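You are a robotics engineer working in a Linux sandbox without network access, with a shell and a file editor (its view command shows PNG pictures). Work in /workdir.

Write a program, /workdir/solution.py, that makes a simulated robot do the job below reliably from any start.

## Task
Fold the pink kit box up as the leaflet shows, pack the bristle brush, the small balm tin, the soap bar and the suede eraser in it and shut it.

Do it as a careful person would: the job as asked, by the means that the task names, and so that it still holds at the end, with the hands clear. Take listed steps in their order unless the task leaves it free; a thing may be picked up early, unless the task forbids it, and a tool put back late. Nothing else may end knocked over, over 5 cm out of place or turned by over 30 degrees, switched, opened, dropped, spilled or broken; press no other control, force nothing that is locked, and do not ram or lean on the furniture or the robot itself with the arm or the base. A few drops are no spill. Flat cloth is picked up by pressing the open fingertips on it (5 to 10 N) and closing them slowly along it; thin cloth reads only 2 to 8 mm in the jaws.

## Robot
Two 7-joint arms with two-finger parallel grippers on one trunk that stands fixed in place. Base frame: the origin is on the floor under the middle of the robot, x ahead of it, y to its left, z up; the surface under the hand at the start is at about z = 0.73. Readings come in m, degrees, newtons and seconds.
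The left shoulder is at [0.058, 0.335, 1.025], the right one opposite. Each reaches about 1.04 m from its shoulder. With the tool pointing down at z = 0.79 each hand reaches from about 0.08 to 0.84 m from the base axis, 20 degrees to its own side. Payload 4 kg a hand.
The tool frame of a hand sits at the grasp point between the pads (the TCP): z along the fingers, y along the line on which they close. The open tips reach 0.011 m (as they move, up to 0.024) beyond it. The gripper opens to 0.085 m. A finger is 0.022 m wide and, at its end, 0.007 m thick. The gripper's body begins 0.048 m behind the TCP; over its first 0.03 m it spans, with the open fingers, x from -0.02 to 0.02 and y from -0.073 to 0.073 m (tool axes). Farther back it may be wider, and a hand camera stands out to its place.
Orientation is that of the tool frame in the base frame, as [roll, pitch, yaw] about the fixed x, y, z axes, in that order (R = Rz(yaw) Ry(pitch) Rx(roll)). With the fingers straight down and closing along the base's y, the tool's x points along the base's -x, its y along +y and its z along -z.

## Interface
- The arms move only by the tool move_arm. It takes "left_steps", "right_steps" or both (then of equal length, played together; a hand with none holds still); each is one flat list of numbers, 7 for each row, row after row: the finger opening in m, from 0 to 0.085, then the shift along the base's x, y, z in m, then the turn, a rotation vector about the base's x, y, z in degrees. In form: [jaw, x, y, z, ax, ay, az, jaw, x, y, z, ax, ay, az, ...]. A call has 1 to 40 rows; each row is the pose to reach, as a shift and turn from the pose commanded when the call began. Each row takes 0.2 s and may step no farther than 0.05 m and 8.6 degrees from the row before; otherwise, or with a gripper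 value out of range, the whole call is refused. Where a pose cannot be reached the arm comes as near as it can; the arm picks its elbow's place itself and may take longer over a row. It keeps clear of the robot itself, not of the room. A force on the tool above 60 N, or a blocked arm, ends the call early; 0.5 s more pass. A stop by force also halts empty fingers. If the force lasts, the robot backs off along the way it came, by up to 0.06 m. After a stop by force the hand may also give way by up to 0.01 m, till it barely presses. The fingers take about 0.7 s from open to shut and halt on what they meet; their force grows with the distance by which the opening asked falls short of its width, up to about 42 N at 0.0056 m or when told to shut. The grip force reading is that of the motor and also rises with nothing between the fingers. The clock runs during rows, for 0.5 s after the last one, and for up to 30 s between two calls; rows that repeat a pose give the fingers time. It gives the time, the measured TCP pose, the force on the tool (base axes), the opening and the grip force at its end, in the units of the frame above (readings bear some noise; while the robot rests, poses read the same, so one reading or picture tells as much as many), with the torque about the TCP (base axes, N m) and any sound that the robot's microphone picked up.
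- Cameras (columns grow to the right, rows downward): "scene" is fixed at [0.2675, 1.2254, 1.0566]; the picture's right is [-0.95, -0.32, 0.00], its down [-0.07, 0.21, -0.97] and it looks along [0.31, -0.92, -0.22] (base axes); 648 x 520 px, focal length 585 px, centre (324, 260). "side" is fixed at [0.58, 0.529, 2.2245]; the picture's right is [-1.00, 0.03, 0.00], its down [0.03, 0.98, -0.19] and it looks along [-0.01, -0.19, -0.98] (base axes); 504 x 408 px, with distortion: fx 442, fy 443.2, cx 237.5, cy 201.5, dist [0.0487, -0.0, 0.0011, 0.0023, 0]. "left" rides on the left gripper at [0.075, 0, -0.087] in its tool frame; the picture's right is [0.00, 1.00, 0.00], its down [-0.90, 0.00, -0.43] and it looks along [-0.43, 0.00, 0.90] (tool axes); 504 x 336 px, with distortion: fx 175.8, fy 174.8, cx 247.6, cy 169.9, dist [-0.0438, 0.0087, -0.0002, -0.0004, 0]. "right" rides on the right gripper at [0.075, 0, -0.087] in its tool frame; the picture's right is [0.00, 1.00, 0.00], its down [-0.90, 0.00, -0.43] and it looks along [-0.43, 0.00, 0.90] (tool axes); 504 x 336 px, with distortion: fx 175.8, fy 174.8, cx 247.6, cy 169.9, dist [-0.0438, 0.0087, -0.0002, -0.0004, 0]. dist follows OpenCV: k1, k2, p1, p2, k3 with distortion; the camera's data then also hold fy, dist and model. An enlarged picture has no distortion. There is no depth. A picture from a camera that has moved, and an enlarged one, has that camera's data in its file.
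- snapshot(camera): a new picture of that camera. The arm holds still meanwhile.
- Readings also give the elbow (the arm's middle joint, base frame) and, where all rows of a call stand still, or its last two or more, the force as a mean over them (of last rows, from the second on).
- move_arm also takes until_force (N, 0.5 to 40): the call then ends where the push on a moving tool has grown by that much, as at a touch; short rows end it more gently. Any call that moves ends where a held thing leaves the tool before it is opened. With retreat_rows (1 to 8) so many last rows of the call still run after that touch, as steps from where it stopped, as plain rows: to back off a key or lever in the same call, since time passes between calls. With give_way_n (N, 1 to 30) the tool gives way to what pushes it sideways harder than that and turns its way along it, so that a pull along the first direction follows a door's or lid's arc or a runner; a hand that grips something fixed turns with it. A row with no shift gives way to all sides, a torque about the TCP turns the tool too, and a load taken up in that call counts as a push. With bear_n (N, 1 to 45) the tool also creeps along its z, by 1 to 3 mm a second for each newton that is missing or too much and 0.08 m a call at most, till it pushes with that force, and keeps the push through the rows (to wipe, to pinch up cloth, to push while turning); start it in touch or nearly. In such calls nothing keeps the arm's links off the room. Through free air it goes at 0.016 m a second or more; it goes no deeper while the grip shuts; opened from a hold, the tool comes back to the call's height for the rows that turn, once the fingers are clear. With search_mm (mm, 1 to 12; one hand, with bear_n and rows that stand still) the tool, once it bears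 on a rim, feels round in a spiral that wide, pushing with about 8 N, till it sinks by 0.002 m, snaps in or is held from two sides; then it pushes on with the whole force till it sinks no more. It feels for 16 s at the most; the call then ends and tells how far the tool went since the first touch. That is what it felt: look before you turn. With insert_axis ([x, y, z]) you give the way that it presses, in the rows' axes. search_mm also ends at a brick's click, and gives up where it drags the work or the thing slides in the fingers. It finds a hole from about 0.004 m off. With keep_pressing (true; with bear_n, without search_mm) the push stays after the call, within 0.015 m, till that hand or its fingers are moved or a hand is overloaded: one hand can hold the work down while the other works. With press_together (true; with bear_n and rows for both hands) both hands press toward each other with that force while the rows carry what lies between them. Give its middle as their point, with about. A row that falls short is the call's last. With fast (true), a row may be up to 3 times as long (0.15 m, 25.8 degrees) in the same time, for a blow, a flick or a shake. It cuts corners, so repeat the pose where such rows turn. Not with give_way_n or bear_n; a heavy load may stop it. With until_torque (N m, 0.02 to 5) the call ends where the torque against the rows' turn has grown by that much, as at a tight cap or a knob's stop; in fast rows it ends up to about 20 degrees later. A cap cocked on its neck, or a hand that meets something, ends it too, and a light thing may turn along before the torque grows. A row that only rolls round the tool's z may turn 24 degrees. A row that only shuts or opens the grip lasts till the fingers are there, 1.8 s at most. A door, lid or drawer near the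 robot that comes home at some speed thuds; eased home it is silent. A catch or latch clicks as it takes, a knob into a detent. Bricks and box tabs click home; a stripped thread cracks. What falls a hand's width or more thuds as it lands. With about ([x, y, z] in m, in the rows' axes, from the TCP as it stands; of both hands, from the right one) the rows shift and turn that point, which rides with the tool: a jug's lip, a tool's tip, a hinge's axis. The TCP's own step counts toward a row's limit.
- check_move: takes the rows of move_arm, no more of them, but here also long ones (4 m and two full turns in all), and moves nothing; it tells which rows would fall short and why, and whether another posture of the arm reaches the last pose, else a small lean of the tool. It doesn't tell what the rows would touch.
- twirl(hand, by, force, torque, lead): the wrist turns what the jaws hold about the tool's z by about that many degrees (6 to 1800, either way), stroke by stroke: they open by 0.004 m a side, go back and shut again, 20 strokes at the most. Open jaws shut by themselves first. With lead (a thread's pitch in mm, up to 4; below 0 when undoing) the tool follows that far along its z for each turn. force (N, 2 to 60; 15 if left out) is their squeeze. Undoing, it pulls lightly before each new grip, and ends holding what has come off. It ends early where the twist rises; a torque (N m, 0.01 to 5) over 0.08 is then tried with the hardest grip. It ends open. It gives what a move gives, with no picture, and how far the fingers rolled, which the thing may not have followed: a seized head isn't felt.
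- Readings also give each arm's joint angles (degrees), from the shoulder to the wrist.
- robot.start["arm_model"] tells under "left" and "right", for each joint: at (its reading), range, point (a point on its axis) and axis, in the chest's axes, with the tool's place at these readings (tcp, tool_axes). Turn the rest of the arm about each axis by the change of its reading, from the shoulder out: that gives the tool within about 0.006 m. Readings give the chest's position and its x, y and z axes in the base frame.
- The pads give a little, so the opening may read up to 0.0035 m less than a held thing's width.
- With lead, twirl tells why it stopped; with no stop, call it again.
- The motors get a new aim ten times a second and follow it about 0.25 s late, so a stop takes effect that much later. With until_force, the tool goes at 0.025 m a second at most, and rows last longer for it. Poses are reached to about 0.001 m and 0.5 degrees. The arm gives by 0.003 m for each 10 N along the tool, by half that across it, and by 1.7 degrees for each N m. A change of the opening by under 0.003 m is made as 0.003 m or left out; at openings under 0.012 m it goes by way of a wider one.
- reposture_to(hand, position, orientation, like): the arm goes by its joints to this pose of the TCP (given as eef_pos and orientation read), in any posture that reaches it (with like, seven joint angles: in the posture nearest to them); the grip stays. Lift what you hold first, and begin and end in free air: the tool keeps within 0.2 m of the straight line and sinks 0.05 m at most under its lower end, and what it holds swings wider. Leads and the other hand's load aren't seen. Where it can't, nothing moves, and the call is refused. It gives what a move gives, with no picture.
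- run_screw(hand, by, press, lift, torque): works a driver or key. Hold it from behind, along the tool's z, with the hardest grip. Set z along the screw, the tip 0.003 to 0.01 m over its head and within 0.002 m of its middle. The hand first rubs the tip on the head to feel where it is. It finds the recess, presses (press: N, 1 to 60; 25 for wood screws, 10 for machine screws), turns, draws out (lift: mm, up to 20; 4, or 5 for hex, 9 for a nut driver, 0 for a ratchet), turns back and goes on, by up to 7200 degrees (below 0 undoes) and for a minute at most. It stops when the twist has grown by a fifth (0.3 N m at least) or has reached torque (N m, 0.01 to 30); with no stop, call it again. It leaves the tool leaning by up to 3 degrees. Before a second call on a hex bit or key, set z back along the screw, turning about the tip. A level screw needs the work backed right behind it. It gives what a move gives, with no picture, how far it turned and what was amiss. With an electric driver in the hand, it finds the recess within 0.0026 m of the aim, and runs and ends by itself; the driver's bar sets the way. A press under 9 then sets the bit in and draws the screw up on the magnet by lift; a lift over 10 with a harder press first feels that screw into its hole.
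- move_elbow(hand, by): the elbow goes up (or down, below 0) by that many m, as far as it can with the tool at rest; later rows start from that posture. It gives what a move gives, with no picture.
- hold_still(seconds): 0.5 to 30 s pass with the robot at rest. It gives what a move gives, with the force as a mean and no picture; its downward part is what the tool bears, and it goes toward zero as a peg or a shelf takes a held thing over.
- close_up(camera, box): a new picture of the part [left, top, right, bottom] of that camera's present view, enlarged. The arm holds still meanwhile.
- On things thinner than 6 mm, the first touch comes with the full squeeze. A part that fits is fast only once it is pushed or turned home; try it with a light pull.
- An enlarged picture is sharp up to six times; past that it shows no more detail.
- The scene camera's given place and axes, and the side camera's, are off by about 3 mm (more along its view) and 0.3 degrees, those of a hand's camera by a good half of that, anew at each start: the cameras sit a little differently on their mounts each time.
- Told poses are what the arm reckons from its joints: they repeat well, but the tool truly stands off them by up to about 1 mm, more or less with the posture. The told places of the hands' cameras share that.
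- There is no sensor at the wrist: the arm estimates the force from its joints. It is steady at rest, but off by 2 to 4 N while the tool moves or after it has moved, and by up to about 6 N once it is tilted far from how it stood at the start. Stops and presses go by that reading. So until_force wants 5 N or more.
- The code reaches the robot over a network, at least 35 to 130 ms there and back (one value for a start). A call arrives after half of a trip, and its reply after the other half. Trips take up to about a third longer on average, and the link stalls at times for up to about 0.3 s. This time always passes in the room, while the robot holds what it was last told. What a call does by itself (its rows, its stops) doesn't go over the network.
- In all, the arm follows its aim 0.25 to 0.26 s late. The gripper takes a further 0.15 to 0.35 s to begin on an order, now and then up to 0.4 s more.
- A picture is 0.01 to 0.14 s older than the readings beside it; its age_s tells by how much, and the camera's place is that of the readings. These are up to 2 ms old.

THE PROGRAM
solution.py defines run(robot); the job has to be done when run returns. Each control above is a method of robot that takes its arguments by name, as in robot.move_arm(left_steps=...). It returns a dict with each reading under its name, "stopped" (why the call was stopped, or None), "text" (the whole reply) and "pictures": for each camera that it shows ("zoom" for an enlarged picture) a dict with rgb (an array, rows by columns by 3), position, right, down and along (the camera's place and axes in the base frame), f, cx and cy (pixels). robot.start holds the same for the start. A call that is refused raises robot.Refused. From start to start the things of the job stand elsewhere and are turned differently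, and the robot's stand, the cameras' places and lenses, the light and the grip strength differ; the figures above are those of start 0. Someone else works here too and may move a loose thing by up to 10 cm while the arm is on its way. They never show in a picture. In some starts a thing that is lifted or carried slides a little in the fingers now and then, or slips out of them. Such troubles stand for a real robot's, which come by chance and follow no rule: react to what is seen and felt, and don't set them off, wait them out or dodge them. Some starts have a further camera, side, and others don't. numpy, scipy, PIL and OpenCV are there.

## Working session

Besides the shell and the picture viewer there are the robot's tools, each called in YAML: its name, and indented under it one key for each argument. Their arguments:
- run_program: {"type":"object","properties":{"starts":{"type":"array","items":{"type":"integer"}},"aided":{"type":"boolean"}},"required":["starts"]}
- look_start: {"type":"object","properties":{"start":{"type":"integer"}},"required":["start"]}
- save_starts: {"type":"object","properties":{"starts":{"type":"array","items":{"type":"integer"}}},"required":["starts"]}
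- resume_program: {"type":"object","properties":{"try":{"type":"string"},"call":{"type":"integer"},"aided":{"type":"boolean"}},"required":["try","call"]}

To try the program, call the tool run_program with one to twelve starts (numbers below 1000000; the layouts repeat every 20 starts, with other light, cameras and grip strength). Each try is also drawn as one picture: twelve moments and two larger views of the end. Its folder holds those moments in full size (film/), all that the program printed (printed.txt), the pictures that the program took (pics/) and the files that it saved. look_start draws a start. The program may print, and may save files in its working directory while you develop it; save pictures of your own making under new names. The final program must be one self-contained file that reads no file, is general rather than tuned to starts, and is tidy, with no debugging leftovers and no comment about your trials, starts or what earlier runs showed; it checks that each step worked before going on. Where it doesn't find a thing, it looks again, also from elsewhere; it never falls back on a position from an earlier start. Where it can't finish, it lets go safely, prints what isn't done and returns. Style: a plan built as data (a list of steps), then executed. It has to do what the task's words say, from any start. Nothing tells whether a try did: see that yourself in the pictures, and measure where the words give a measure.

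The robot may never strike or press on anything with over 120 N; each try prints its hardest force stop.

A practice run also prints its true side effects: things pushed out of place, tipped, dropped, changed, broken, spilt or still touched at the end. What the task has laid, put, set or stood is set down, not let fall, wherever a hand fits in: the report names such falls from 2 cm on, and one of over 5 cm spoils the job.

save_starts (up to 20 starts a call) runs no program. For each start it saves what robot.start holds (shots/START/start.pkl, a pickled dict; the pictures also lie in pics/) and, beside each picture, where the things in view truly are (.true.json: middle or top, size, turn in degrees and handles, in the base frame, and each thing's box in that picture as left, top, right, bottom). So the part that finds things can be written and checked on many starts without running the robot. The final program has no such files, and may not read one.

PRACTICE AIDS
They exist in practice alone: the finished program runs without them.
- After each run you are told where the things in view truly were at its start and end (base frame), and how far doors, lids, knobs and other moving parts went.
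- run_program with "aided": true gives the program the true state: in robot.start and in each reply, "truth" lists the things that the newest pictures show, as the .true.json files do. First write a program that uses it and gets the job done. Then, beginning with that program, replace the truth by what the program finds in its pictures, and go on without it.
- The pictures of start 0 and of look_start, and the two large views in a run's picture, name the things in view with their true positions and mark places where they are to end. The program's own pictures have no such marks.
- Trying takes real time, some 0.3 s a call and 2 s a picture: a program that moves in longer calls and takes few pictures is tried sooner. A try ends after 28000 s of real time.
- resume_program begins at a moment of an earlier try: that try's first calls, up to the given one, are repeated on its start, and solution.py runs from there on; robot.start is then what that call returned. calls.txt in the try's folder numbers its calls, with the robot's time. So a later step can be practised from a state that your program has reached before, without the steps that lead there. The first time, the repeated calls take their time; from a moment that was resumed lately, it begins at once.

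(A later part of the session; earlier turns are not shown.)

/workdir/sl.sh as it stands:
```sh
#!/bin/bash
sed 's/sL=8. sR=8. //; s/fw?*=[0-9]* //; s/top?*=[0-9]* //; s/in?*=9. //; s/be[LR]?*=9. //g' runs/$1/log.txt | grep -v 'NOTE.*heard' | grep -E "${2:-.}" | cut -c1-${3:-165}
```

```bash
cd /workdir; for s in 158 154 151 155 145 146; do echo "== $s"; ./sl.sh 084_start$s '== (draw|tuck|lift_lid|raise_back|fold_w|fold_f|lower|shut|press)' 400 | sed -E 's/^\[[0-9]*\] == //; s/t=[0-9]* \[[^]]*\] //; s/err \[[^]]*\] //' | cut -c1-110 | paste -sd'|' | fold -w 230;  ./sl.sh 084_start$s 'arc:|REPOST|NOTE' 150; grep -E '^(bristle|small|soap|suede)' runs/084_start$s/log.txt | tail -4 | sed 's/array//g; s/\.\([],]\)/\1/g; s/  */ /g'; done
```

```text
== 158
draw_near  m0.98  J l14,67,25 r55,130,18|tuck_back_ears  m0.98 beL=95/93 beR=94/94 J l28,80,45 r35,132,33|lift_lid_edge  m0.98 flap=30/28 J l61,71,22 r14,122,36|raise_back  m0.97 bw=32/32 lid=13/12 flap=11/11 J l61,104,22 r-7,133,
36|fold_wing right m0.98 bw=29/30 lid=9/8 wR=47/47 J l48,71,46 r53,124,18|fold_wing left m0.98 bw=28/29 lid=10/8 wL=48/47 J l44,78,23 r35,124,32|fold_flap  m0.98 bw=27/28 lid=9/8 flap=92/91 J l55,70,23 r15,124,29|lower_lid  m0.97 
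bw=84/85 lid=63/64 wL=80/87 wR=77/87 J l37,78,34 r4,138,54|shut_lid  m0.97 bw=89/90 lid=95/92 flap=91/90 J l28,79,20 r45,136,75|press_home  m0.97 fw=88/89 bw=90/90 lid=95/92 flap=91/90 J l22,78,20 r53,142,5
[169] arc: bw=91 lid?=30 flap=-14 box 379,165,-3 tilt 2 |l z215 e2,0,0 F4,2,-13 |r z6 e2,6,19 F-1,-3,32
   REPOSTURE right [46.3, 24.6, 8.0, 82.8, -16.3, 63.3, -126.8] [-0.2 -0.5  0.4 -0.3  0.1 -0.2]
bristle brush [('0.01', 81, ([-1, 1])), ('0.21', 90, ([1, 7])), ('0.03', 82, ([1, 0]))] [-0. 2]
small balm tin [('0.09', 41, ([ 0, -1])), ('0.06', 41, ([ 0, -2])), ('0.04', 39, ([ 1, -2]))] [-0. -2]
soap bar [('0.06', 63, ([-1, -0])), ('0.17', 70, ([1, 4])), ('0.07', 64, ([ 1, -1]))] [-1. -1]
suede eraser [('0.07', 55, ([-2, 0])), ('0.23', 65, ([-2, 5])), ('0.20', 60, ([-1, -2]))] [-2. -1]
== 154
draw_near  m0.98  J l21,80,28 r56,123,6|tuck_back_ears  m0.98 beL=96/95 beR=95/94 J l32,88,58 r39,134,7|lift_lid_edge  m0.98 flap=30/26 J l58,84,26 r16,118,10|raise_back  m0.97 bw=30/30 lid=14/14 flap=13/12 J l57,114,29 r-7,123,15
|fold_wing right m0.98 bw=28/29 lid=11/9 wR=46/46 J l45,85,59 r55,119,9|fold_wing left m0.98 bw=27/28 lid=10/9 wL=47/46 J l42,86,32 r41,116,15|fold_flap  m0.98 bw=26/27 lid=11/9 flap=92/91 J l57,85,26 r19,115,14|lower_lid  m0.97 b
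w=86/85 lid=66/64 wL=84/87 wR=85/87 J l24,95,58 r17,127,67|shut_lid  m0.97 bw=89/90 lid=97/93 flap=91/90 J l32,96,19 r49,121,83|press_home  m0.97 fw=87/89 bw=90/90 lid=94/93 J l27,95,21 r56,125,7
[190] arc: bw=90 lid?=36 flap=-15 box 380,109,6 |l z214 e-0,0,-1 F6,0,-8 |r z4 e3,4,16 F0,-4,29
   REPOSTURE right [26.9, 25.0, -11.2, 82.9, -9.3, 65.1, -116.8] [-0.  -0.1 -0.6 -0.   0.  -0.3]
bristle brush [('0.02', 79, ([-0, 2])), ('0.07', 87, ([-1, 7])), ('0.07', 76, ([ 0, -1]))] [-0. 2]
small balm tin [('0.07', 41, ([-0, 1])), ('0.01', 40, ([-0, -0])), ('0.03', 39, ([-0, -1]))] [-0. -0]
soap bar [('0.03', 62, ([-0, 5])), ('0.22', 72, ([1, 8])), ('0.04', 64, ([2, 4]))] [-1. 4]
suede eraser [('0.06', 55, ([-2, 4])), ('0.26', 65, ([-2, 7])), ('0.18', 63, ([-2, 1]))] [-1. 3]
== 151
draw_near  m0.98  J l12,70,25 r55,127,19|tuck_back_ears  m0.98 beL=96/93 beR=96/96 J l26,81,51 r35,128,36|lift_lid_edge  m0.98 flap=29/26 J l57,73,22 r13,118,41|raise_back  m0.96 bw=28/29 lid=16/15 flap=11/12 J l59,109,23 r-11,131
,41|fold_wing right m0.97 bw=26/25 lid=10/10 wR=46/46 J l45,74,51 r51,121,20|fold_wing left m0.97 bw=24/24 lid=10/10 wL=46/46 J l41,78,27 r34,121,37|fold_flap  m0.97 bw=23/23 lid=11/10 flap=92/91 J l52,73,23 r14,120,35|lower_lid  
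m0.97 bw=85/85 lid=66/66 wL=84/87 wR=84/87 J l33,81,42 r3,145,54|shut_lid  m0.97 bw=89/90 lid=96/92 flap=91/90 J l26,81,22 r52,139,80|press_home  m0.97 fw=88/89 bw=89/90 lid=95/92 J l20,82,22 r52,144,8
[168] arc: bw=90 lid?=38 flap=-15 box 354,156,-1 |l z213 e1,-1,-1 F3,-4,-6 |r z4 e3,6,19 F-0,-2,27
   REPOSTURE right [49.7, 22.5, 10.9, 86.2, -17.4, 62.8, -124.6] [ 0.5  0.2  0.1 -0.2  0.   0.1]
bristle brush [('0.02', 79, ([0, 0])), ('0.16', 91, ([0, 6])), ('0.12', 77, ([ 0, -2]))] [1. 0]
small balm tin [('0.05', 41, ([-3, -2])), ('0.03', 39, ([-3, -2])), ('0.08', 40, ([-3, -3]))] [-4. -2]
soap bar [('0.05', 64, ([1, 3])), ('0.19', 70, ([1, 7])), ('0.13', 66, ([2, 2]))] [1. 2]
suede eraser [('0.05', 55, ([-1, 3])), ('0.23', 64, ([-1, 6])), ('0.10', 56, ([-1, 2]))] [-0. 2]
== 155
draw_near  m0.98  J l12,68,25 r54,132,15|tuck_back_ears  m0.98 beL=95/94 beR=95/94 J l26,80,50 r32,134,30|lift_lid_edge  m0.98 flap=27/26 J l59,71,23 r11,124,32|raise_back  m0.98 bw=30/31 lid=13/13 flap=14/14 J l60,106,22 r-8,136,
32|fold_wing right m0.98 bw=30/30 lid=8/9 wR=47/47 J l46,70,50 r51,126,17|fold_wing left m0.98 bw=29/29 lid=9/9 wL=47/47 J l42,77,26 r32,126,31|fold_flap  m0.98 bw=27/28 lid=10/9 flap=92/91 J l52,70,23 r12,125,28|lower_lid  m0.97 
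bw=85/85 lid=67/66 wL=82/87 wR=82/87 J l35,78,39 r2,144,54|shut_lid  m0.97 bw=89/90 lid=96/92 flap=91/91 J l26,78,20 r52,140,79|press_home  m0.97 fw=88/89 bw=90/90 lid=95/92 J l20,78,21 r52,146,7
[165] arc: bw=91 lid=14 flap=-14 box 359,165,-3 tilt 1 |l z215 e1,0,-1 F6,2,-12 |r z5 e4,6,19 F-4,-3,32
   REPOSTURE right [46.4, 23.0, 5.5, 85.1, -14.5, 62.1, -128.7] [ 0.2 -0.3 -0.6  0.   0.   0.1]
bristle brush [('0.01', 81, ([-1, 1])), ('0.11', 88, ([-1, 5])), ('0.02', 80, ([ 0, -2]))] [-1. 1]
small balm tin [('0.07', 41, ([ 1, -1])), ('0.04', 40, ([ 1, -1])), ('0.03', 40, ([ 2, -1]))] [ 1. -0]
soap bar [('0.06', 63, ([1, 1])), ('0.15', 69, ([2, 5])), ('0.09', 65, ([ 3, -0]))] [ 1. -0]
suede eraser [('0.05', 55, ([-1, 3])), ('0.23', 64, ([-1, 6])), ('0.17', 60, ([1, 1]))] [0. 1]
== 145
draw_near  m0.98  J l19,76,28 r55,123,11|tuck_back_ears  m0.98 beL=94/94 beR=95/94 J l30,86,52 r36,131,21|lift_lid_edge  m0.98 flap=29/28 J l59,80,25 r14,117,26|raise_back  m0.97 bw=31/31 lid=14/15 flap=11/11 J l59,112,24 r-9,124,
27|fold_wing right m0.97 bw=28/29 lid=11/10 wR=47/47 J l45,81,52 r52,117,16|fold_wing left m0.98 bw=27/28 lid=11/10 wL=48/48 J l43,85,27 r38,115,28|fold_flap  m0.98 bw=27/28 lid=10/10 flap=93/91 J l58,81,25 r17,115,26|lower_lid  m
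0.97 bw=84/84 lid=67/66 wL=84/87 wR=82/87 J l25,92,41 r11,132,59|shut_lid  m0.97 bw=88/90 lid=97/93 flap=91/91 J l33,92,22 r49,127,79|press_home  m0.97 fw=88/89 bw=88/90 lid=96/93 flap=91/91 J l26,91,24 r54,132,7
[167] arc: bw=91 lid?=37 flap=-14 box 383,111,2 |l z213 e-0,-0,-1 F3,0,-10 |r z4 e2,4,16 F-3,-2,29
   REPOSTURE right [36.4, 22.6, 1.9, 85.7, -14.8, 64.0, -117.6] [ 0.7 -0.3  0.2 -0.2 -0.2 -0.1]
bristle brush [('0.04', 79, ([-0, 2])), ('0.12', 89, ([0, 6])), ('0.06', 77, ([ 0, -1]))] [1. 1]
small balm tin [('0.09', 42, ([ 0, -1])), ('0.07', 42, ([ 0, -2])), ('0.04', 41, ([ 0, -3]))] [ 1. -2]
soap bar [('0.03', 63, ([0, 2])), ('0.11', 64, ([2, 2])), ('0.02', 63, ([3, 1]))] [1. 1]
suede eraser [('0.05', 55, ([-0, 2])), ('0.17', 62, ([0, 7])), ('0.17', 61, ([ 0, -1]))] [1. 1]
== 146
draw_near  m0.98  J l27,84,29 r58,106,23|tuck_back_ears  m0.98 beL=96/95 beR=96/96 J l37,94,50 r42,110,42|lift_lid_edge  m0.98 flap=31/26 J l60,87,26 r21,100,55|raise_back  m0.98 bw=32/32 lid=12/12 flap=13/12 J l60,114,26 r-17,107
,59|fold_wing right m0.98 bw=30/30 lid=8/8 wR=46/46 J l46,87,49 r54,104,24|fold_wing left m0.98 bw=29/29 lid=8/8 wL=47/46 J l50,91,26 r44,102,42|fold_flap  m0.98 bw=27/28 lid=9/8 flap=91/91 J l60,87,26 r22,101,46|lower_lid  m0.97 
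bw=85/85 lid=63/64 wL=80/86 wR=80/86 J l23,98,37 r14,112,59|shut_lid  m0.96 bw=89/90 lid=94/92 flap=91/91 J l38,98,18 r29,113,78|press_home  m0.97 fw=88/89 bw=89/90 lid=95/92 J l32,98,19 r56,118,10
[167] arc: sL?=89 sR=89 bw=91 lid=12 flap=-14 box 411,51,1 tilt 2 |l z211 e2,1,-3 F4,2,-12 |r z6 e1,3,16 F-2,-4,31
   REPOSTURE right [38.2, 21.6, 16.6, 88.0, -21.7, 66.7, -104.1] [ 0.5 -0.1 -0.3  0.  -0.2 -0. ]
bristle brush [('0.07', 78, ([1, 1])), ('0.00', 81, ([0, 3])), ('0.12', 77, ([1, 0]))] [1. 1]
small balm tin [('0.09', 42, ([ 1, -2])), ('0.04', 40, ([ 0, -2])), ('0.00', 40, ([ 0, -3]))] [-0. -2]
soap bar [('0.00', 62, ([2, 0])), ('0.18', 71, ([2, 5])), ('0.17', 63, ([1, 2]))] [1. 0]
suede eraser [('0.02', 55, ([1, 2])), ('0.30', 66, ([0, 6])), ('0.10', 58, ([0, 1]))] [0. 1]
```

```bash
cd /workdir && cat mk.py && wc -l src/*.py && cat src/a_rig.py
```

```text
#!/usr/bin/env python3
"""mk.py final | mk.py LAST [run dirs with kept.pkl] [extra.py]"""
import sys,re,pickle,base64,py_compile
src=''.join(open('src/'+f).read() for f in ('a_rig.py','ab_sight.py','b_job.py'))
if sys.argv[1]=='final':
    src=''.join(l for l in src.splitlines(True) if not l.rstrip().endswith('#dev'))
    src=src.replace('          job.find_blank()','        job.find_blank()')
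else:
    K={}
    for d in sys.argv[2:]:
        if not d.endswith('.py'): K.update(pickle.load(open(d+'/kept.pkl','rb')))
    src+=open('src/dev.py').read()+f"LAST={sys.argv[1]}\nSTATES={base64.b64encode(pickle.dumps(K))!r}\n"
    for d in sys.argv[2:]:
        if d.endswith('.py'): src+=open(d).read()
open('solution.py','w').write(src); py_compile.compile('solution.py',doraise=True)
   174 src/a_rig.py
   296 src/ab_sight.py
   705 src/b_job.py
   280 src/b_job_045.py
   267 src/b_job_old.py
    83 src/dev.py
  1805 total
"""Fold the pink kit box, pack the four goods in it and shut it.

The hands' cameras find the box by matching a model of its folded outline, and the goods by their colour and size.
PLAN lists the steps, each with what has to be seen afterwards; a step is done again till that is so.
"""
import re
from collections import namedtuple

import cv2
import numpy as np
from scipy.signal import fftconvolve
from scipy.spatial.distance import cdist
from scipy.spatial.transform import Rotation as Rot

HANDS = ("left", "right")
SIGN = {"left": 1, "right": -1}
OTHER = {"left": "right", "right": "left"}
DOWN = np.diag([1.0, -1.0, -1.0])
SHOULDER, ARM, WRIST = (0.058, 0.335, 1.025), 0.722, 0.31


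class Failed(Exception):
    """A step could not be carried out."""


def vec(*values):
    return np.array(values, float)


def sin(degrees):
    return np.sin(np.radians(degrees))


def cos(degrees):
    return np.cos(np.radians(degrees))


def turn(axis, degrees):
    return Rot.from_rotvec(np.asarray(axis, float) * degrees, degrees=True).as_matrix()


def tool_axes(heading, lean):
    """Tool pointing down, its camera toward `heading`, its body leaning by (toward x, toward y) degrees."""
    return turn((-lean[1], lean[0], 0), 1) @ turn((0, 0, 1), heading) @ DOWN


def tip_reach(jaw):
    """How far the fingertips reach beyond the TCP at this opening."""
    return np.sqrt(0.0575 ** 2 - (jaw / 2 - 0.0055) ** 2) - 0.033


def pose(point, heading, lean=(0, 0), jaw=0.0, spot=(0, 0, 0)):
    """The pose [x, y, z, heading, lean x, lean y, jaw] that brings a spot of the fingertips to a point."""
    tcp = point - tool_axes(heading, lean) @ (np.asarray(spot, float) + (0, 0, tip_reach(jaw)))
    return np.r_[tcp, heading, lean, jaw]


def within_reach(hand, q):
    """The pose, leaned about the fingertips toward the shoulder as far as the arm needs to get there."""
    shoulder = vec(*SHOULDER) * (1, SIGN[hand], 1)
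    tip = q[:3] + tool_axes(q[3], q[4:6])[:, 2] * tip_reach(q[6])
    for _ in range(3):
        way = shoulder - q[:3] + WRIST * tool_axes(q[3], q[4:6])[:, 2]
        lack = np.linalg.norm(way) - ARM
        if lack > 0:
            q = pose(tip, q[3], q[4:6] + np.degrees(lack / WRIST) * way[:2] / np.linalg.norm(way[:2]), q[6])
    return q


class Arms:
    """Moves the hands through absolute poses and keeps track of what was last commanded."""

    def __init__(self, robot):
        self.robot, self.state = robot, robot.start
        self.aim, self.posture, self.clicks = {}, {}, 0
        for hand in HANDS:
            wound = self.joints(hand)[6] * np.sign(self.state["arm_model"][hand]["axis"][6][2])
            self.aim[hand] = self.measured(hand, wound)

    def call(self, name, **arguments):
        reply = getattr(self.robot, name)(**arguments)
        if "left_eef_pos" in reply:
            self.state = reply
        self.clicks += sum(line.count("click") for line in reply["text"].splitlines() if "heard:" in line)
        return reply

    def measured(self, hand, near=None):
        near = self.aim[hand][3] if near is None else near
        axes = Rot.from_euler("xyz", self.state[hand + "_orientation"], degrees=True).as_matrix()
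        up = -axes[:, 2]
        lean = up[:2] / max(np.hypot(*up[:2]), 1e-9) * np.degrees(np.arctan2(np.hypot(*up[:2]), up[2]))
        ahead = turn((lean[1], -lean[0], 0), 1) @ axes[:, 0]
        heading = near + (np.degrees(np.arctan2(ahead[1], ahead[0])) - near + 180) % 360 - 180
        return np.r_[self.state[hand + "_eef_pos"], heading, lean, np.clip(self.width(hand), 0, 0.085)]

    def joints(self, hand):
        return list(self.state[hand + "_joint angles"])

    def take_bearings(self):
        """With the hands in free air: note the posture, and go on from where a hand is if it has given way."""
        for hand in HANDS:
            self.posture[hand] = self.joints(hand)
            if np.linalg.norm((self.measured(hand) - self.aim[hand])[:3]) > 0.002:
                log('   RESYNC', hand, (self.measured(hand) - self.aim[hand])[:3] * 1000)  #dev
                self.aim[hand] = np.r_[self.measured(hand)[:6], self.aim[hand][6]]

    def flipped(self, hand):
        """Whether the wrist is bent the other way than in the noted posture; it then can't turn as far."""
        return hand in self.posture and self.joints(hand)[5] * self.posture[hand][5] < 0

    def reposture(self, hand, q):
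        """Go to a pose by the joints, into the noted posture."""
        q = within_reach(hand, q)
        orientation = Rot.from_matrix(tool_axes(q[3], q[4:6])).as_euler("xyz", degrees=True)
        self.call("reposture_to", hand=hand, position=q[:3].tolist(), orientation=orientation.tolist(),
                  like=self.posture[hand])
        log('   REPOSTURE', hand, self.joints(hand), (self.measured(hand, q[3]) - q)[:6] * (1000, 1000, 1000, 1, 1, 1))  #dev
        self.aim[hand] = np.r_[self.measured(hand, q[3])[:6], self.aim[hand][6]]

    def width(self, hand):
        return self.state[hand + "_gripper_width"]

    def holds(self, hand):
        """Whether something keeps the fingers from closing as far as they were told."""
        return self.width(hand) > self.aim[hand][6] + 0.0015 and self.state[hand + "_grip_force"] > 6

    def force(self, hand):
        return np.array(self.state[hand + "_contact_force"])

    def rows(self, paths, step):
        """Poses, row by row, that lead through {hand: [pose, ...]} in steps of at most `step` m."""
        rows, last = [], self.aim
        for k in range(max(map(len, paths.values()))):
            goal = {hand: within_reach(hand, path[min(k, len(path) - 1)]) for hand, path in paths.items()}
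            gaps = [goal[hand] - last[hand] for hand in paths]
            count = max(max(np.linalg.norm(d[:3]) / step, (abs(d[3]) + np.hypot(*d[4:6])) / 8.2) for d in gaps)
            shares = np.linspace(0, 1, max(1, int(np.ceil(count - 1e-6))) + 1)[1:]
            rows += [{hand: last[hand] + share * gap for hand, gap in zip(paths, gaps)} for share in shares]
            last = goal
        return rows

    def move(self, paths, step=0.04, carrying=False, **options):
        """Run {hand: [pose, ...]}. Returns why it ended early, or None.

        Card that slips off the fingers also stops the robot; unless a thing is carried, the move then goes on.
        """
        rows, slips = self.rows(paths, step), 0
        while rows:
            part, rows = rows[:40], rows[40:]
            steps = {hand + "_steps": self.steps(hand, [row[hand] for row in part]) for hand in part[0]}
            reply = self.call("move_arm", **steps, **options)
            stopped = reply["stopped"] or ("out of reach" if "out of reach" in reply["text"] else None)
            before = dict(self.aim)
            self.aim.update(part[-1])
            if not stopped:
                continue
            for hand in HANDS if reply["stopped"] else part[0]:
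                self.aim[hand] = np.r_[self.measured(hand)[:6], self.aim[hand][6]]
            slips += 1
            if carrying or slips > 8 or "left the tool" not in stopped:
                return stopped
            row = re.search(r"row (\d+)", stopped)
            left = part[min(int(row.group(1)), len(part)) - 1 if row else -1:] + rows
            rows = self.rows({hand: [row.get(hand, before[hand]) for row in left] for hand in HANDS}, step)
        return None

    def steps(self, hand, poses):
        start = self.aim[hand]
        back = tool_axes(start[3], start[4:6]).T
        numbers = []
        for q in poses:
            spin = Rot.from_matrix(tool_axes(q[3], q[4:6]) @ back).as_rotvec(degrees=True)
            numbers += [float(np.clip(q[6], 0, 0.085)), *(q[:3] - start[:3]).tolist(), *spin.tolist()]
        return numbers
```

```bash
cd /workdir && sed -n 1,420p src/b_job.py
```

```text
# ---------------------------------------------------------------- the work

SQUEEZE = 0.005
# Where the goods are looked for: the hand's x, y and heading, and the middle and half size of the area, by the box
LOOKOUTS = ((0.06, -0.25, -90), (-0.02, -0.04, -90), (0.06, -0.35, -90), (0.05, -0.29, -30), (-0.03, -0.2, -120),
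            (0, -0.1, -20), (0, 0.12, -90), (0, 0.28, -90))
NEARBY = (0.05, -0.1), (0.22, 0.42)


def raised(q, by):
    return q + vec(0, 0, by, 0, 0, 0, 0)


def at_height(q, z):
    return np.r_[q[:2], TABLE + z, q[3:]]


def opened(q, jaw):
    return np.r_[q[:6], jaw]


def toward(degrees):
    return vec(cos(degrees), sin(degrees))


def metres(*points):
    return np.array(points) / 1000


def along(yaw):
    """The heading along a line that suits the wrists."""
    return (yaw + 135) % 180 - 135


def lies(name, seen):
    """Whether a good is seen flat or on its side, not on end."""
    return seen.fault < FLAT or seen.length > 0.85 * GOODS[name].size[0]


class Job:
    """The robot at the box. Points are in the box's axes: x toward the lid, y to the left, z up from the table."""

    def __init__(self, robot):
        self.arms, self.sight = Arms(robot), Sight()
        self.box, self.table, self.views = None, {}, []
        self.attempt, self.load, self.packed = 0, None, []

    # ---- moving

    def move(self, paths, **options):
        """Run {hand: [pose, ...]}. Tells whether a touch that was asked for ended it."""
        stopped = self.arms.move(paths, carrying=bool(self.load), **options)
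        if stopped and ("until_force" not in options or "left the tool" in stopped):
            raise Failed(stopped)
        return bool(stopped)

    def go(self, hand, path, **options):
        return self.move({hand: path}, **options)

    def travel(self, goals, height=0.12):
        """Up, across and down to {hand: pose}."""
        over = lambda q: at_height(q, max(height, q[2] - TABLE))
        self.move({hand: [over(self.arms.aim[hand]), over(goal), goal] for hand, goal in goals.items()
                   if not np.allclose(self.arms.aim[hand], goal, atol=1e-4)})

    def press(self, hand, q, force, sideways=(0, 0), done=lambda: False):
        """Press down at q till the hand bears with about that force and pushes sideways as asked, or till done()."""
        free, goal = self.arms.force(hand), raised(q, -force / 3000)
        for _ in range(4):
            self.go(hand, [goal], step=0.008)
            miss = -vec(*sideways, -force) - (self.arms.force(hand) - free)
            if force == 47: show(self, 'pressing', hand)  #dev
            if done() or abs(miss[2]) < min(0.12 * force, 4) and np.linalg.norm(miss[:2]) < 4:
                break
            goal = goal - np.r_[np.clip(miss / (1600, 1600, 2300), -0.009, 0.009), 0, 0, 0, 0]
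            goal[2] = max(goal[2], q[2] - 0.033)

    def holder(self, x, y, heading, lean):
        """The pose of shut fingers that hold the flat card down."""
        return self.box.pose((x, y, CARD + 0.011 * sin(np.hypot(*lean))), heading, lean)

    def side_holder(self, hand, x, y):
        """The pose in which the other hand holds the card, leaning away from this hand's side."""
        s = SIGN[hand]
        return self.holder(x, -y * s, -90 * s, (0, -25 * s))

    def lid_holder(self, x):
        """The pose in which the right hand holds the card while the left one works at the lid's far edge."""
        return self.holder(x, -0.01, -90, (-10, -25))

    def let_go(self, hand, by=0.01):
        q = np.r_[self.arms.measured(hand)[:3], self.arms.aim[hand][3:]]
        self.go(hand, [q, raised(q, by)], step=0.015)

    def back_off(self):
        """Set down what is carried, let go of the card and lift both hands."""
        arms, load, self.load = self.arms, self.load, None
        for hand in HANDS:
            q = opened(arms.measured(hand), arms.aim[hand][6])
            if arms.holds(hand):
                if hand == load:
                    arms.move({hand: [at_height(q, 0.02)]}, step=0.005, until_force=6)
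                    q = arms.aim[hand]
                q = opened(q, min(0.085, arms.width(hand) + (0.012 if hand == load else 0.05)))
            arms.move({hand: [q, q, q, at_height(q, max(0.2, q[2] - TABLE))]}, step=0.02)

    # ---- looking

    def view(self, hand, table=None):
        fingers = OPEN_FINGERS if self.arms.aim[hand][6] > 0.04 else SHUT_FINGERS
        return View(hand, self.arms.call("snapshot", camera=hand)["pictures"][hand], table, fingers)

    def view_from_sides(self, box):
        goals = {hand: box.pose((0.05, 0.09 * s, 0.212), 90 * s, (0, 15 * s)) for hand, s in SIGN.items()}
        flipped = {hand: at_height(self.arms.aim[hand], 0.28) for hand in HANDS if self.arms.flipped(hand)}
        if flipped:
            self.travel({hand: raised(goal + vec(0, 0.12 * SIGN[hand], 0, 0, 0, 0, 0), 0.05)
                         for hand, goal in goals.items()} | flipped)
            for hand in flipped:
                self.arms.reposture(hand, raised(goals[hand], 0.05))
        self.travel(goals, 0.235)
        self.arms.take_bearings()
        self.views = [self.view(hand) for hand in HANDS]
        self.table = {view.hand: view.table for view in self.views}
        return self.views

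    def find_blank(self):
        """Find the flat blank, then calibrate both cameras on it, with each hand turned two ways."""
        for place in ((0.48, 0.15, 0), (0.48, -0.12, 0), (0.38, 0.25, 0), (0.58, 0, 0)):
            box = self.sight.search(self.view_from_sides(Box(place)), Box(place))
            if self.sight.matches(self.views, box):
                break
        else:
            raise Failed("the flat box is nowhere to be seen")
        if abs(box.place[2]) > 25:
            raise Failed("the box lies turned too far for the arms to fold it")
        self.travel({hand: box.pose((0.03, 0.085 * s, 0.2), 0) for hand, s in SIGN.items()})
        views = [self.view(hand) for hand in HANDS]
        self.box = self.sight.calibrate(views + self.view_from_sides(box), box)

    def look(self, expected):
        """Bring the box's place and the folds that were worked on up to date."""
        for _ in range(3):
            views = self.view_from_sides(self.box)
            box = self.sight.track(views, self.box, expected)
            if not self.sight.matches(views, box):
                box = self.sight.track(views, self.sight.search(views, self.box), expected)
            if self.sight.matches(views, box):
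                shift, self.box = np.linalg.norm(box.place[:2] - self.box.place[:2]), box
                if shift < 0.03:
                    return
        raise Failed("the box can't be made out")

    # ---- folding

    def lift_edge(self, hand, rest, hinge, out, length, heading, hold, angle, lean=(0, 0)):
        """Prise a flat panel off the table: push its edge toward the crease and drag it up by friction.

        The panel reaches `length` from `hinge` in the direction `out`, and the other hand holds the card at `hold`.
        One that rests at an angle already is left as it is.
        Returns the fingertip's pose by distance from the crease and height, and how far the arm gave.
        """
        box, arms, force = self.box, self.arms, 28
        ahead, shift = box.axes[:2, :2] @ toward(out), vec(0, 0)

        def tip(r, z):
            return box.pose((*(hinge + (r + shift[0]) * toward(out)), z + shift[1]), heading,
                            1.5 * toward(out) + lean, spot=(-0.011 * cos(heading - out), 0, 0))

        outside = length + 0.008
        self.travel({hand: tip(outside, 0.02), OTHER[hand]: raised(hold, 0.008)})
        self.press(OTHER[hand], hold, 42, 9 * ahead)
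        self.go(hand, [tip(outside, 0.005), tip(outside, -0.002), tip(outside, -0.002)])
        shift[1] = arms.measured(hand)[2] - within_reach(hand, tip(outside, 0))[2]
        if shift[1] > 0.005:
            raise Failed("the finger did not get down to the table")
        if rest > 6:
            return tip, 0.016
        r = length - force / 2100
        self.go(hand, [tip(outside, -0.001), tip(r, -0.001)], step=0.005)
        for _ in range(3):
            push = arms.force(hand)[:2] @ ahead
            if push > force - 2:
                break
            r -= min(0.009, (force - push) / 1400)
            self.go(hand, [tip(r, -0.001)], step=0.005)
        lag = (arms.measured(hand) - arms.aim[hand])[:2] @ ahead
        show(self, f'edge lag={lag*1000:.1f} shift={(r + lag - length)*1000:.1f},{shift[1]*1000:.1f}', 'both')  #dev
        if abs(r + lag - length) < 0.008:
            shift[0] = r + lag - length
        self.go(hand, [tip((length - lag) * cos(a), (length - 0.008) * sin(a)) for a in np.linspace(0, angle, 7)[1:]])
        self.go(hand, [tip(outside, (length - 0.012) * sin(angle))], step=0.012)
        show(self, 'flip', hand)  #dev
        return tip, lag

    def flip(self, hand, name, hinge, out, length, hold, depth):
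        """Raise a flat panel and crease it to `depth` degrees, since card springs back by almost half."""
        tip, lag = self.lift_edge(hand, self.box.angle[name], hinge, out, length, out, hold, 38)
        outside, r = length + 0.008, length - 0.0085
        self.go(hand, [tip(outside, 0.005), tip(outside, 0), tip(outside, 0), tip(length, 0), tip(length - lag / 2, 0)])
        up = [tip((length - lag * share) * cos(a), r * sin(a))
              for a, share in ((12, 0.5), (24, 0.4), (36, 0.25), (50, 0.1), (65, 0))]
        over = [tip(r * cos(a) + CARD / 2 * sin(a), r * sin(a) + CARD / 2 * (1 - cos(a)))
                for a in [*np.arange(80, depth - 4, 14), depth, depth]]
        self.go(hand, up + over)
        show(self, 'over', hand)  #dev
        self.go(hand, over[-3::-1] + [tip(0.035, 0.04)])

    def raise_side(self, hand):
        s = SIGN[hand]
        self.flip(hand, hand + " side", vec(0, s * HALF_Y), 90 * s, WALL, self.side_holder(hand, 0, 0.03), 141)
        self.let_go(OTHER[hand])

    def fold_ears(self, hand):
        """Sweep each ear round its crease on the leaning side wall, then nudge that wall up again."""
        s, box, hold = SIGN[hand], self.box, self.side_holder(hand, 0, 0.03)

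        def tip(end, a, r=0.045):
            wall = HALF_Y + np.interp(a, (0, 60, 120), (0.0073, 0.0052, 0.0073))
            return box.pose((end * (0.0735 + r * cos(a) + 0.011 * sin(a)), s * (wall - r * sin(a) + 0.014 * cos(a)),
                             0.027 + 0.012 * max(0, sin(a))), 90 * s)

        self.travel({OTHER[hand]: raised(hold, 0.008), hand: box.pose((-0.115, s * 0.14, 0.08), 90 * s)})
        self.press(OTHER[hand], hold, 18)
        for end, ear in ((-1, "front ear"), (1, "back ear")):
            if box.angle[f"{hand} {ear}"] > 82:
                continue
            self.travel({hand: tip(end, -35)}, 0.09)
            sweep = [tip(end, a) for a in np.linspace(-15, 183, 12)]
            self.go(hand, sweep + sweep[-1:])
            show(self, 'ear', hand)  #dev
            self.go(hand, sweep[-2:3:-1] + [tip(end, 45)])
            show(self, 'back', hand)  #dev
            self.go(hand, [tip(end, a) for a in (60, 80, 100, 110, 100, 90, 80, 70, 55)] + [raised(tip(end, 55), 0.05)])
            show(self, 'rest')  #dev
        beside = lambda y: box.pose((0, s * y, 0.028), 90 * s, spot=(-0.011, 0, 0))
        self.travel({hand: beside(0.14)}, 0.09)
        self.go(hand, [beside(0.0935), beside(0.0935), beside(0.125)], step=0.015)
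        self.let_go(OTHER[hand])

    def lift_front(self):
        """Prise up the front's far edge and push the whole front up against the ears once, to crease it."""
        hold, rest = self.holder(0.015, -0.01, 0, (12, 18)), self.box.angle["front wall"] + self.box.angle["inner wall"]
        tip, _ = self.lift_edge("right", rest, vec(-0.1285, -0.01), 180, 0.051, 0, hold, 48, (0, -12))
        for points, step in (([(-190, 5), (-190, 0), (-190, 0), (-176, 0), (-172, 10), (-162, 28), (-145, 48)], 0.015),
                             ([(-122, 65), (-101, 76), (-84, 80), (-67, 80)], 0.015),
                             ([(-100, 84), (-160, 100)], 0.025)):
            self.go("right", [tip(-0.1285 - x, z) for x, z in metres(*points)], step=step)
            show(self, 'front', 'right')  #dev
        self.let_go("left")

    def stand_sides(self):
        """Set the right side upright; the open left hand then keeps both up by pressing on the back ears."""
        box = self.box
        around = lambda y, z, jaw: box.pose((-0.035, y, z), 180, jaw=jaw)
        on_ears = lambda y, z: box.pose((0.075, y, z), 0, jaw=0.085)
        self.travel({"right": around(-0.104, 0.07, 0.05), "left": on_ears(0.014, 0.075)}, 0.13)
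        self.go("right", [around(*q) for q in metres((-104, 8, 50), (-98, 7, 28), (-93.5, 6, 14), (-91.5, 5, 6))],
                step=0.02)
        self.go("left", [on_ears(*q) for q in metres((14, 58), (7, 50), (0, 44), (0, 28))], step=0.008)
        show(self, 'ears', 'left')  #dev
        self.go("right", [around(-HALF_Y, z, 0.025) for z in (0.006, 0.07)] + [box.pose((-0.08, -0.13, 0.13), 180)])
        show(self, 'off', 'left')  #dev
        if self.arms.measured("left")[2] < on_ears(0, 0.03)[2]:
            raise Failed("the left fingers slipped off the back ears")

    def astride(self, *spans, times=1, tilt=0):
        """The right hand's poses at the front wall, each given by its near and far fingertip's x and height in mm."""
        return [self.box.pose((near, -0.035, z + 0.0035), 90, (-tilt, -18), far - near, (0, (near - far) / 2, 0))
                for near, far, z in metres(*spans) for _ in range(times)]

    def bend_front(self):
        """Get the right fingers astride the upright front wall, with the inner wall bent down under the far one."""
        def pushing(angles, shift=(0, 0)):
            x, z = (48.5, 7, 36) @ toward(180 - np.cumsum(angles)).T + (-79.5, 1.5) + shift
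            return x - 48, x, z

        rest = vec(*[self.box.angle[name] for name in ("front wall", "wall top", "inner wall")])
        if rest[1] + rest[2] < 50:
            upright = vec(90, rest[1] + 7, rest[2] + 8)
            bends = [*np.linspace(rest, upright, 5), *np.linspace(upright, (90, 15, 96), 6)[1:]]
            path = self.astride(pushing(rest, (-28, -10)), *map(pushing, bends))
        else:  # the inner wall is creased already and would land on the ears: the near finger goes first
            path = (self.astride((-122, -37, 26), (-100, -15, 33), (-77, 8, 40), tilt=25)
                    + self.astride((-77, -35, 44), times=4, tilt=25))
        self.travel({"right": path[0]}, 0.13)
        self.go("right", path[1:], step=0.012)
        show(self, 'below', 'both')  #dev
        self.go("right", self.astride((-76, -41, 42), times=3), step=0.012)
        show(self, 'upright', 'both')  #dev

    def lock_front(self):
        """Roll the front wall over the ears, squeeze it flat and press its tabs into their slots."""
        box, arms = self.box, self.arms
        on_top = lambda z: box.pose((-0.076, 0.052, z), 0, (0, 18))
        work = lambda *spans, times: self.go("right", self.astride(*spans, times=times), step=0.012)
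        self.stand_sides()
        self.bend_front()
        work((-76, -41, 36), (-77, -47, 29), (-77, -55, 23), (-78, -62, 20), (-78, -65, 19), (-78, -65, 19), times=2)
        show(self, f'roll w={arms.width("right")*1000:.1f}', 'both')  #dev
        self.let_go("left", 0.04)
        work((-75, -72, 20), times=4)
        show(self, f'squeeze w={arms.width("right")*1000:.1f}', 'right')  #dev
        if not 0.005 < arms.width("right") < 0.022:
            raise Failed("the front wall did not fold flat round the ears")
        self.go("left", [box.pose((0.03, 0.07, 0.1), 0, (0, 15)), on_top(0.084), on_top(0.064)])
        arms.clicks = 0
        locked = lambda: arms.clicks >= 2
        for _ in range(3):
            work((-78, -69, 20), times=3)
            self.press("left", on_top(0.056), 47, done=locked)
            for span in ((-78, -69, 13), (-81, -63, 13)):
                if not locked():
                    self.go("right", self.astride(span, times=3), step=0.004)
                    show(self, 'drag', 'both')  #dev
            if locked():
                break
            self.let_go("left", 0.008)
            work((-75, -72, 20), times=4)
        self.go("right", self.astride((-86, -61, 22), (-105, -30, 30), times=3) + self.astride((-105, -30, 90))
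                + [box.pose((-0.075, -0.16, 0.12), 90, (0, -18))])
        self.let_go("left")
        if locked():
            self.press_home()

    def press_home(self):
        """Press straight down on the rolled front wall, to seat its tabs."""
        home = self.box.pose((-0.075, 0, 0.053), 0)
        self.travel({"left": raised(home, 0.012), "right": self.box.pose((0, -0.2, 0.2), -90)}, 0.065)
        show(self, 'before home', 'left')  #dev
        self.press("left", home, 36)
        show(self, 'home', 'left')  #dev
        self.let_go("left")

    def draw_near(self):
        """Slide the tray toward the robot, so that both hands reach the lid and keep clear of the leaflet beside it."""
        goal = min(0.44, self.box.place[0] - 0.08)
        for _ in range(3):
            box, way = self.box, self.box.place[0] - goal
            hook = lambda x, z: box.pose((x, 0, z), 0, jaw=0.085, spot=(-0.011, 0, 0))
            self.travel({"left": hook(-0.05, 0.022), "right": box.pose((-0.07, -0.22, 0.2), -90)})
            self.go("left", [hook(-0.068 - way, 0.022)], step=0.012)
            self.go("left", [hook(-0.055 - way, 0.022), hook(-0.055 - way, 0.08)])
            self.box = Box((*box.point(-way, 0, 0)[:2], box.place[2]), box.angle)
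            self.look({})
            if self.box.place[0] < goal + 0.012:
                return
        raise Failed("the tray does not slide")

    def tuck_back_ears(self):
        """Push both back ears well in, so that the lid's wings will pass them."""
        for hand, s in SIGN.items():
            hold = self.side_holder(hand, 0.2, 0.035)
            sweep = [self.box.pose((0.0735 + 0.044 * cos(a) + 0.011 * sin(a),
                                    s * (HALF_Y - 0.044 * sin(a) + 0.0125 * cos(a)), 0.028), 90 * s)
                     for a in np.linspace(50, 178, 9)]
            self.travel({hand: sweep[0], OTHER[hand]: raised(hold, 0.008)}, 0.1)
            self.press(OTHER[hand], hold, 30)
            self.go(hand, sweep + sweep[-1:])
            self.go(hand, sweep[-2:1:-1] + [raised(sweep[1], 0.05)])
            self.let_go(OTHER[hand])

    def behind_lid(self, wall, lid=0, reach=0.124):
        """The pose of the shut left hand that holds the back wall and the lid at these angles."""
        if lid == 0:
            x = HALF_X + np.interp(wall, (20, 50), (0.191, 0.194)) * cos(wall) + CARD / 2 * sin(wall)
            z = 0.194 * sin(wall) - 0.02
        else:
            x, z = HALF_X - reach * sin(lid) + CARD / 2 * cos(lid), 0.05 + reach * cos(lid) + CARD / 2 * sin(lid)
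        return self.box.pose((x, 0, z), 0, spot=(-0.011, 0, 0))

    def lift_lid_edge(self):
        """Prise the lid's far edge off the table, so that a finger gets behind it."""
        self.lift_edge("left", 0, vec(0.27, 0), 0, FLAP, 0, self.lid_holder(0.16), 52)
        self.let_go("right")

    def raise_back(self):
        """Lift the lid by its far edge, pinch that edge and swing the taut card up, to crease the back wall."""
        box, hold = self.box, self.lid_holder(-0.01)
        far = lambda x, z, jaw: box.pose((x, 0, z), 90, jaw=jaw, spot=(0, jaw / 2, 0))
        edge = lambda angles: (WALL, LID, FLAP) @ toward(np.cumsum(angles)).T + (HALF_X, CARD / 2)
        rest = [box.angle[name] for name in ("back wall", "lid", "flap")]
        x, z = edge(rest)
        bite = min(z - 0.004, 0.018)
        held = lambda angles, jaw: far(*(edge(angles) - (CARD / 2, bite)), jaw)
        self.travel({"right": raised(hold, 0.008), "left": far(x + 0.011, z + 0.01, 0.05)}, z + 0.06)
        show(self, 'astride', 'left')  #dev
        self.press("right", hold, 30)
        bends = np.linspace(rest, (10, 30, 50), 7)
        self.go("left", [far(x + 0.011, z - bite, 0.05)] + [held(angles, 0.05) for angles in bends], step=0.015)
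        show(self, 'lift', 'left')  #dev
        self.go("left", [held(bends[-1], jaw) for jaw in (0.04, 0.03, 0.02, 0.01, 0, 0, 0)])
        show(self, f'pinch w={self.arms.width("left")}', 'both')  #dev
        if not self.arms.holds("left"):
            raise Failed("the lid's edge is not in the fingers")
        arc = [raised(held((wall, lid, 90 - wall - lid), 0), 0.002)
               for wall, lid in ((25, 20), (40, 10), (55, 0), (70, 0), (82, 0), (90, 6), (90, 16))]
        self.go("left", arc, step=0.02)
        self.arms.call("snapshot", camera="scene"); show(self, 'arc', 'both')  #dev
        self.go("left", arc[::-1], step=0.025)
        self.go("left", [held((30, 10, 20), 0.05)] * 3 + [far(0.275, 0.2, 0.05)])
        self.let_go("right")

    def tip_back(self, hand, hold):
        """Press the lid onto the table, along the arc of the spot where it is to be held: it backs the next fold."""
        box = self.box
        r = box.local(*hold[:2])[0] - HALF_X
        arc = [hold + np.r_[box.axes @ (r * cos(a) - r, 0, r * sin(a) + 0.008), 0, 0, 0, 0]
               for a in np.linspace(box.angle["back wall"] + 8, 0, 6)]
        self.travel({hand: arc[0]}, 0.17)
        self.go(hand, arc[1:], step=0.015)
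        show(self, 'laid', hand)  #dev
        return arc[::-1]

    def fold_wing(self, hand):
        """Crease a wing against the lid, which the other hand holds flat on the table."""
        hold = self.side_holder(hand, 0.2, 0.035)
        way_up = self.tip_back(OTHER[hand], hold)
```

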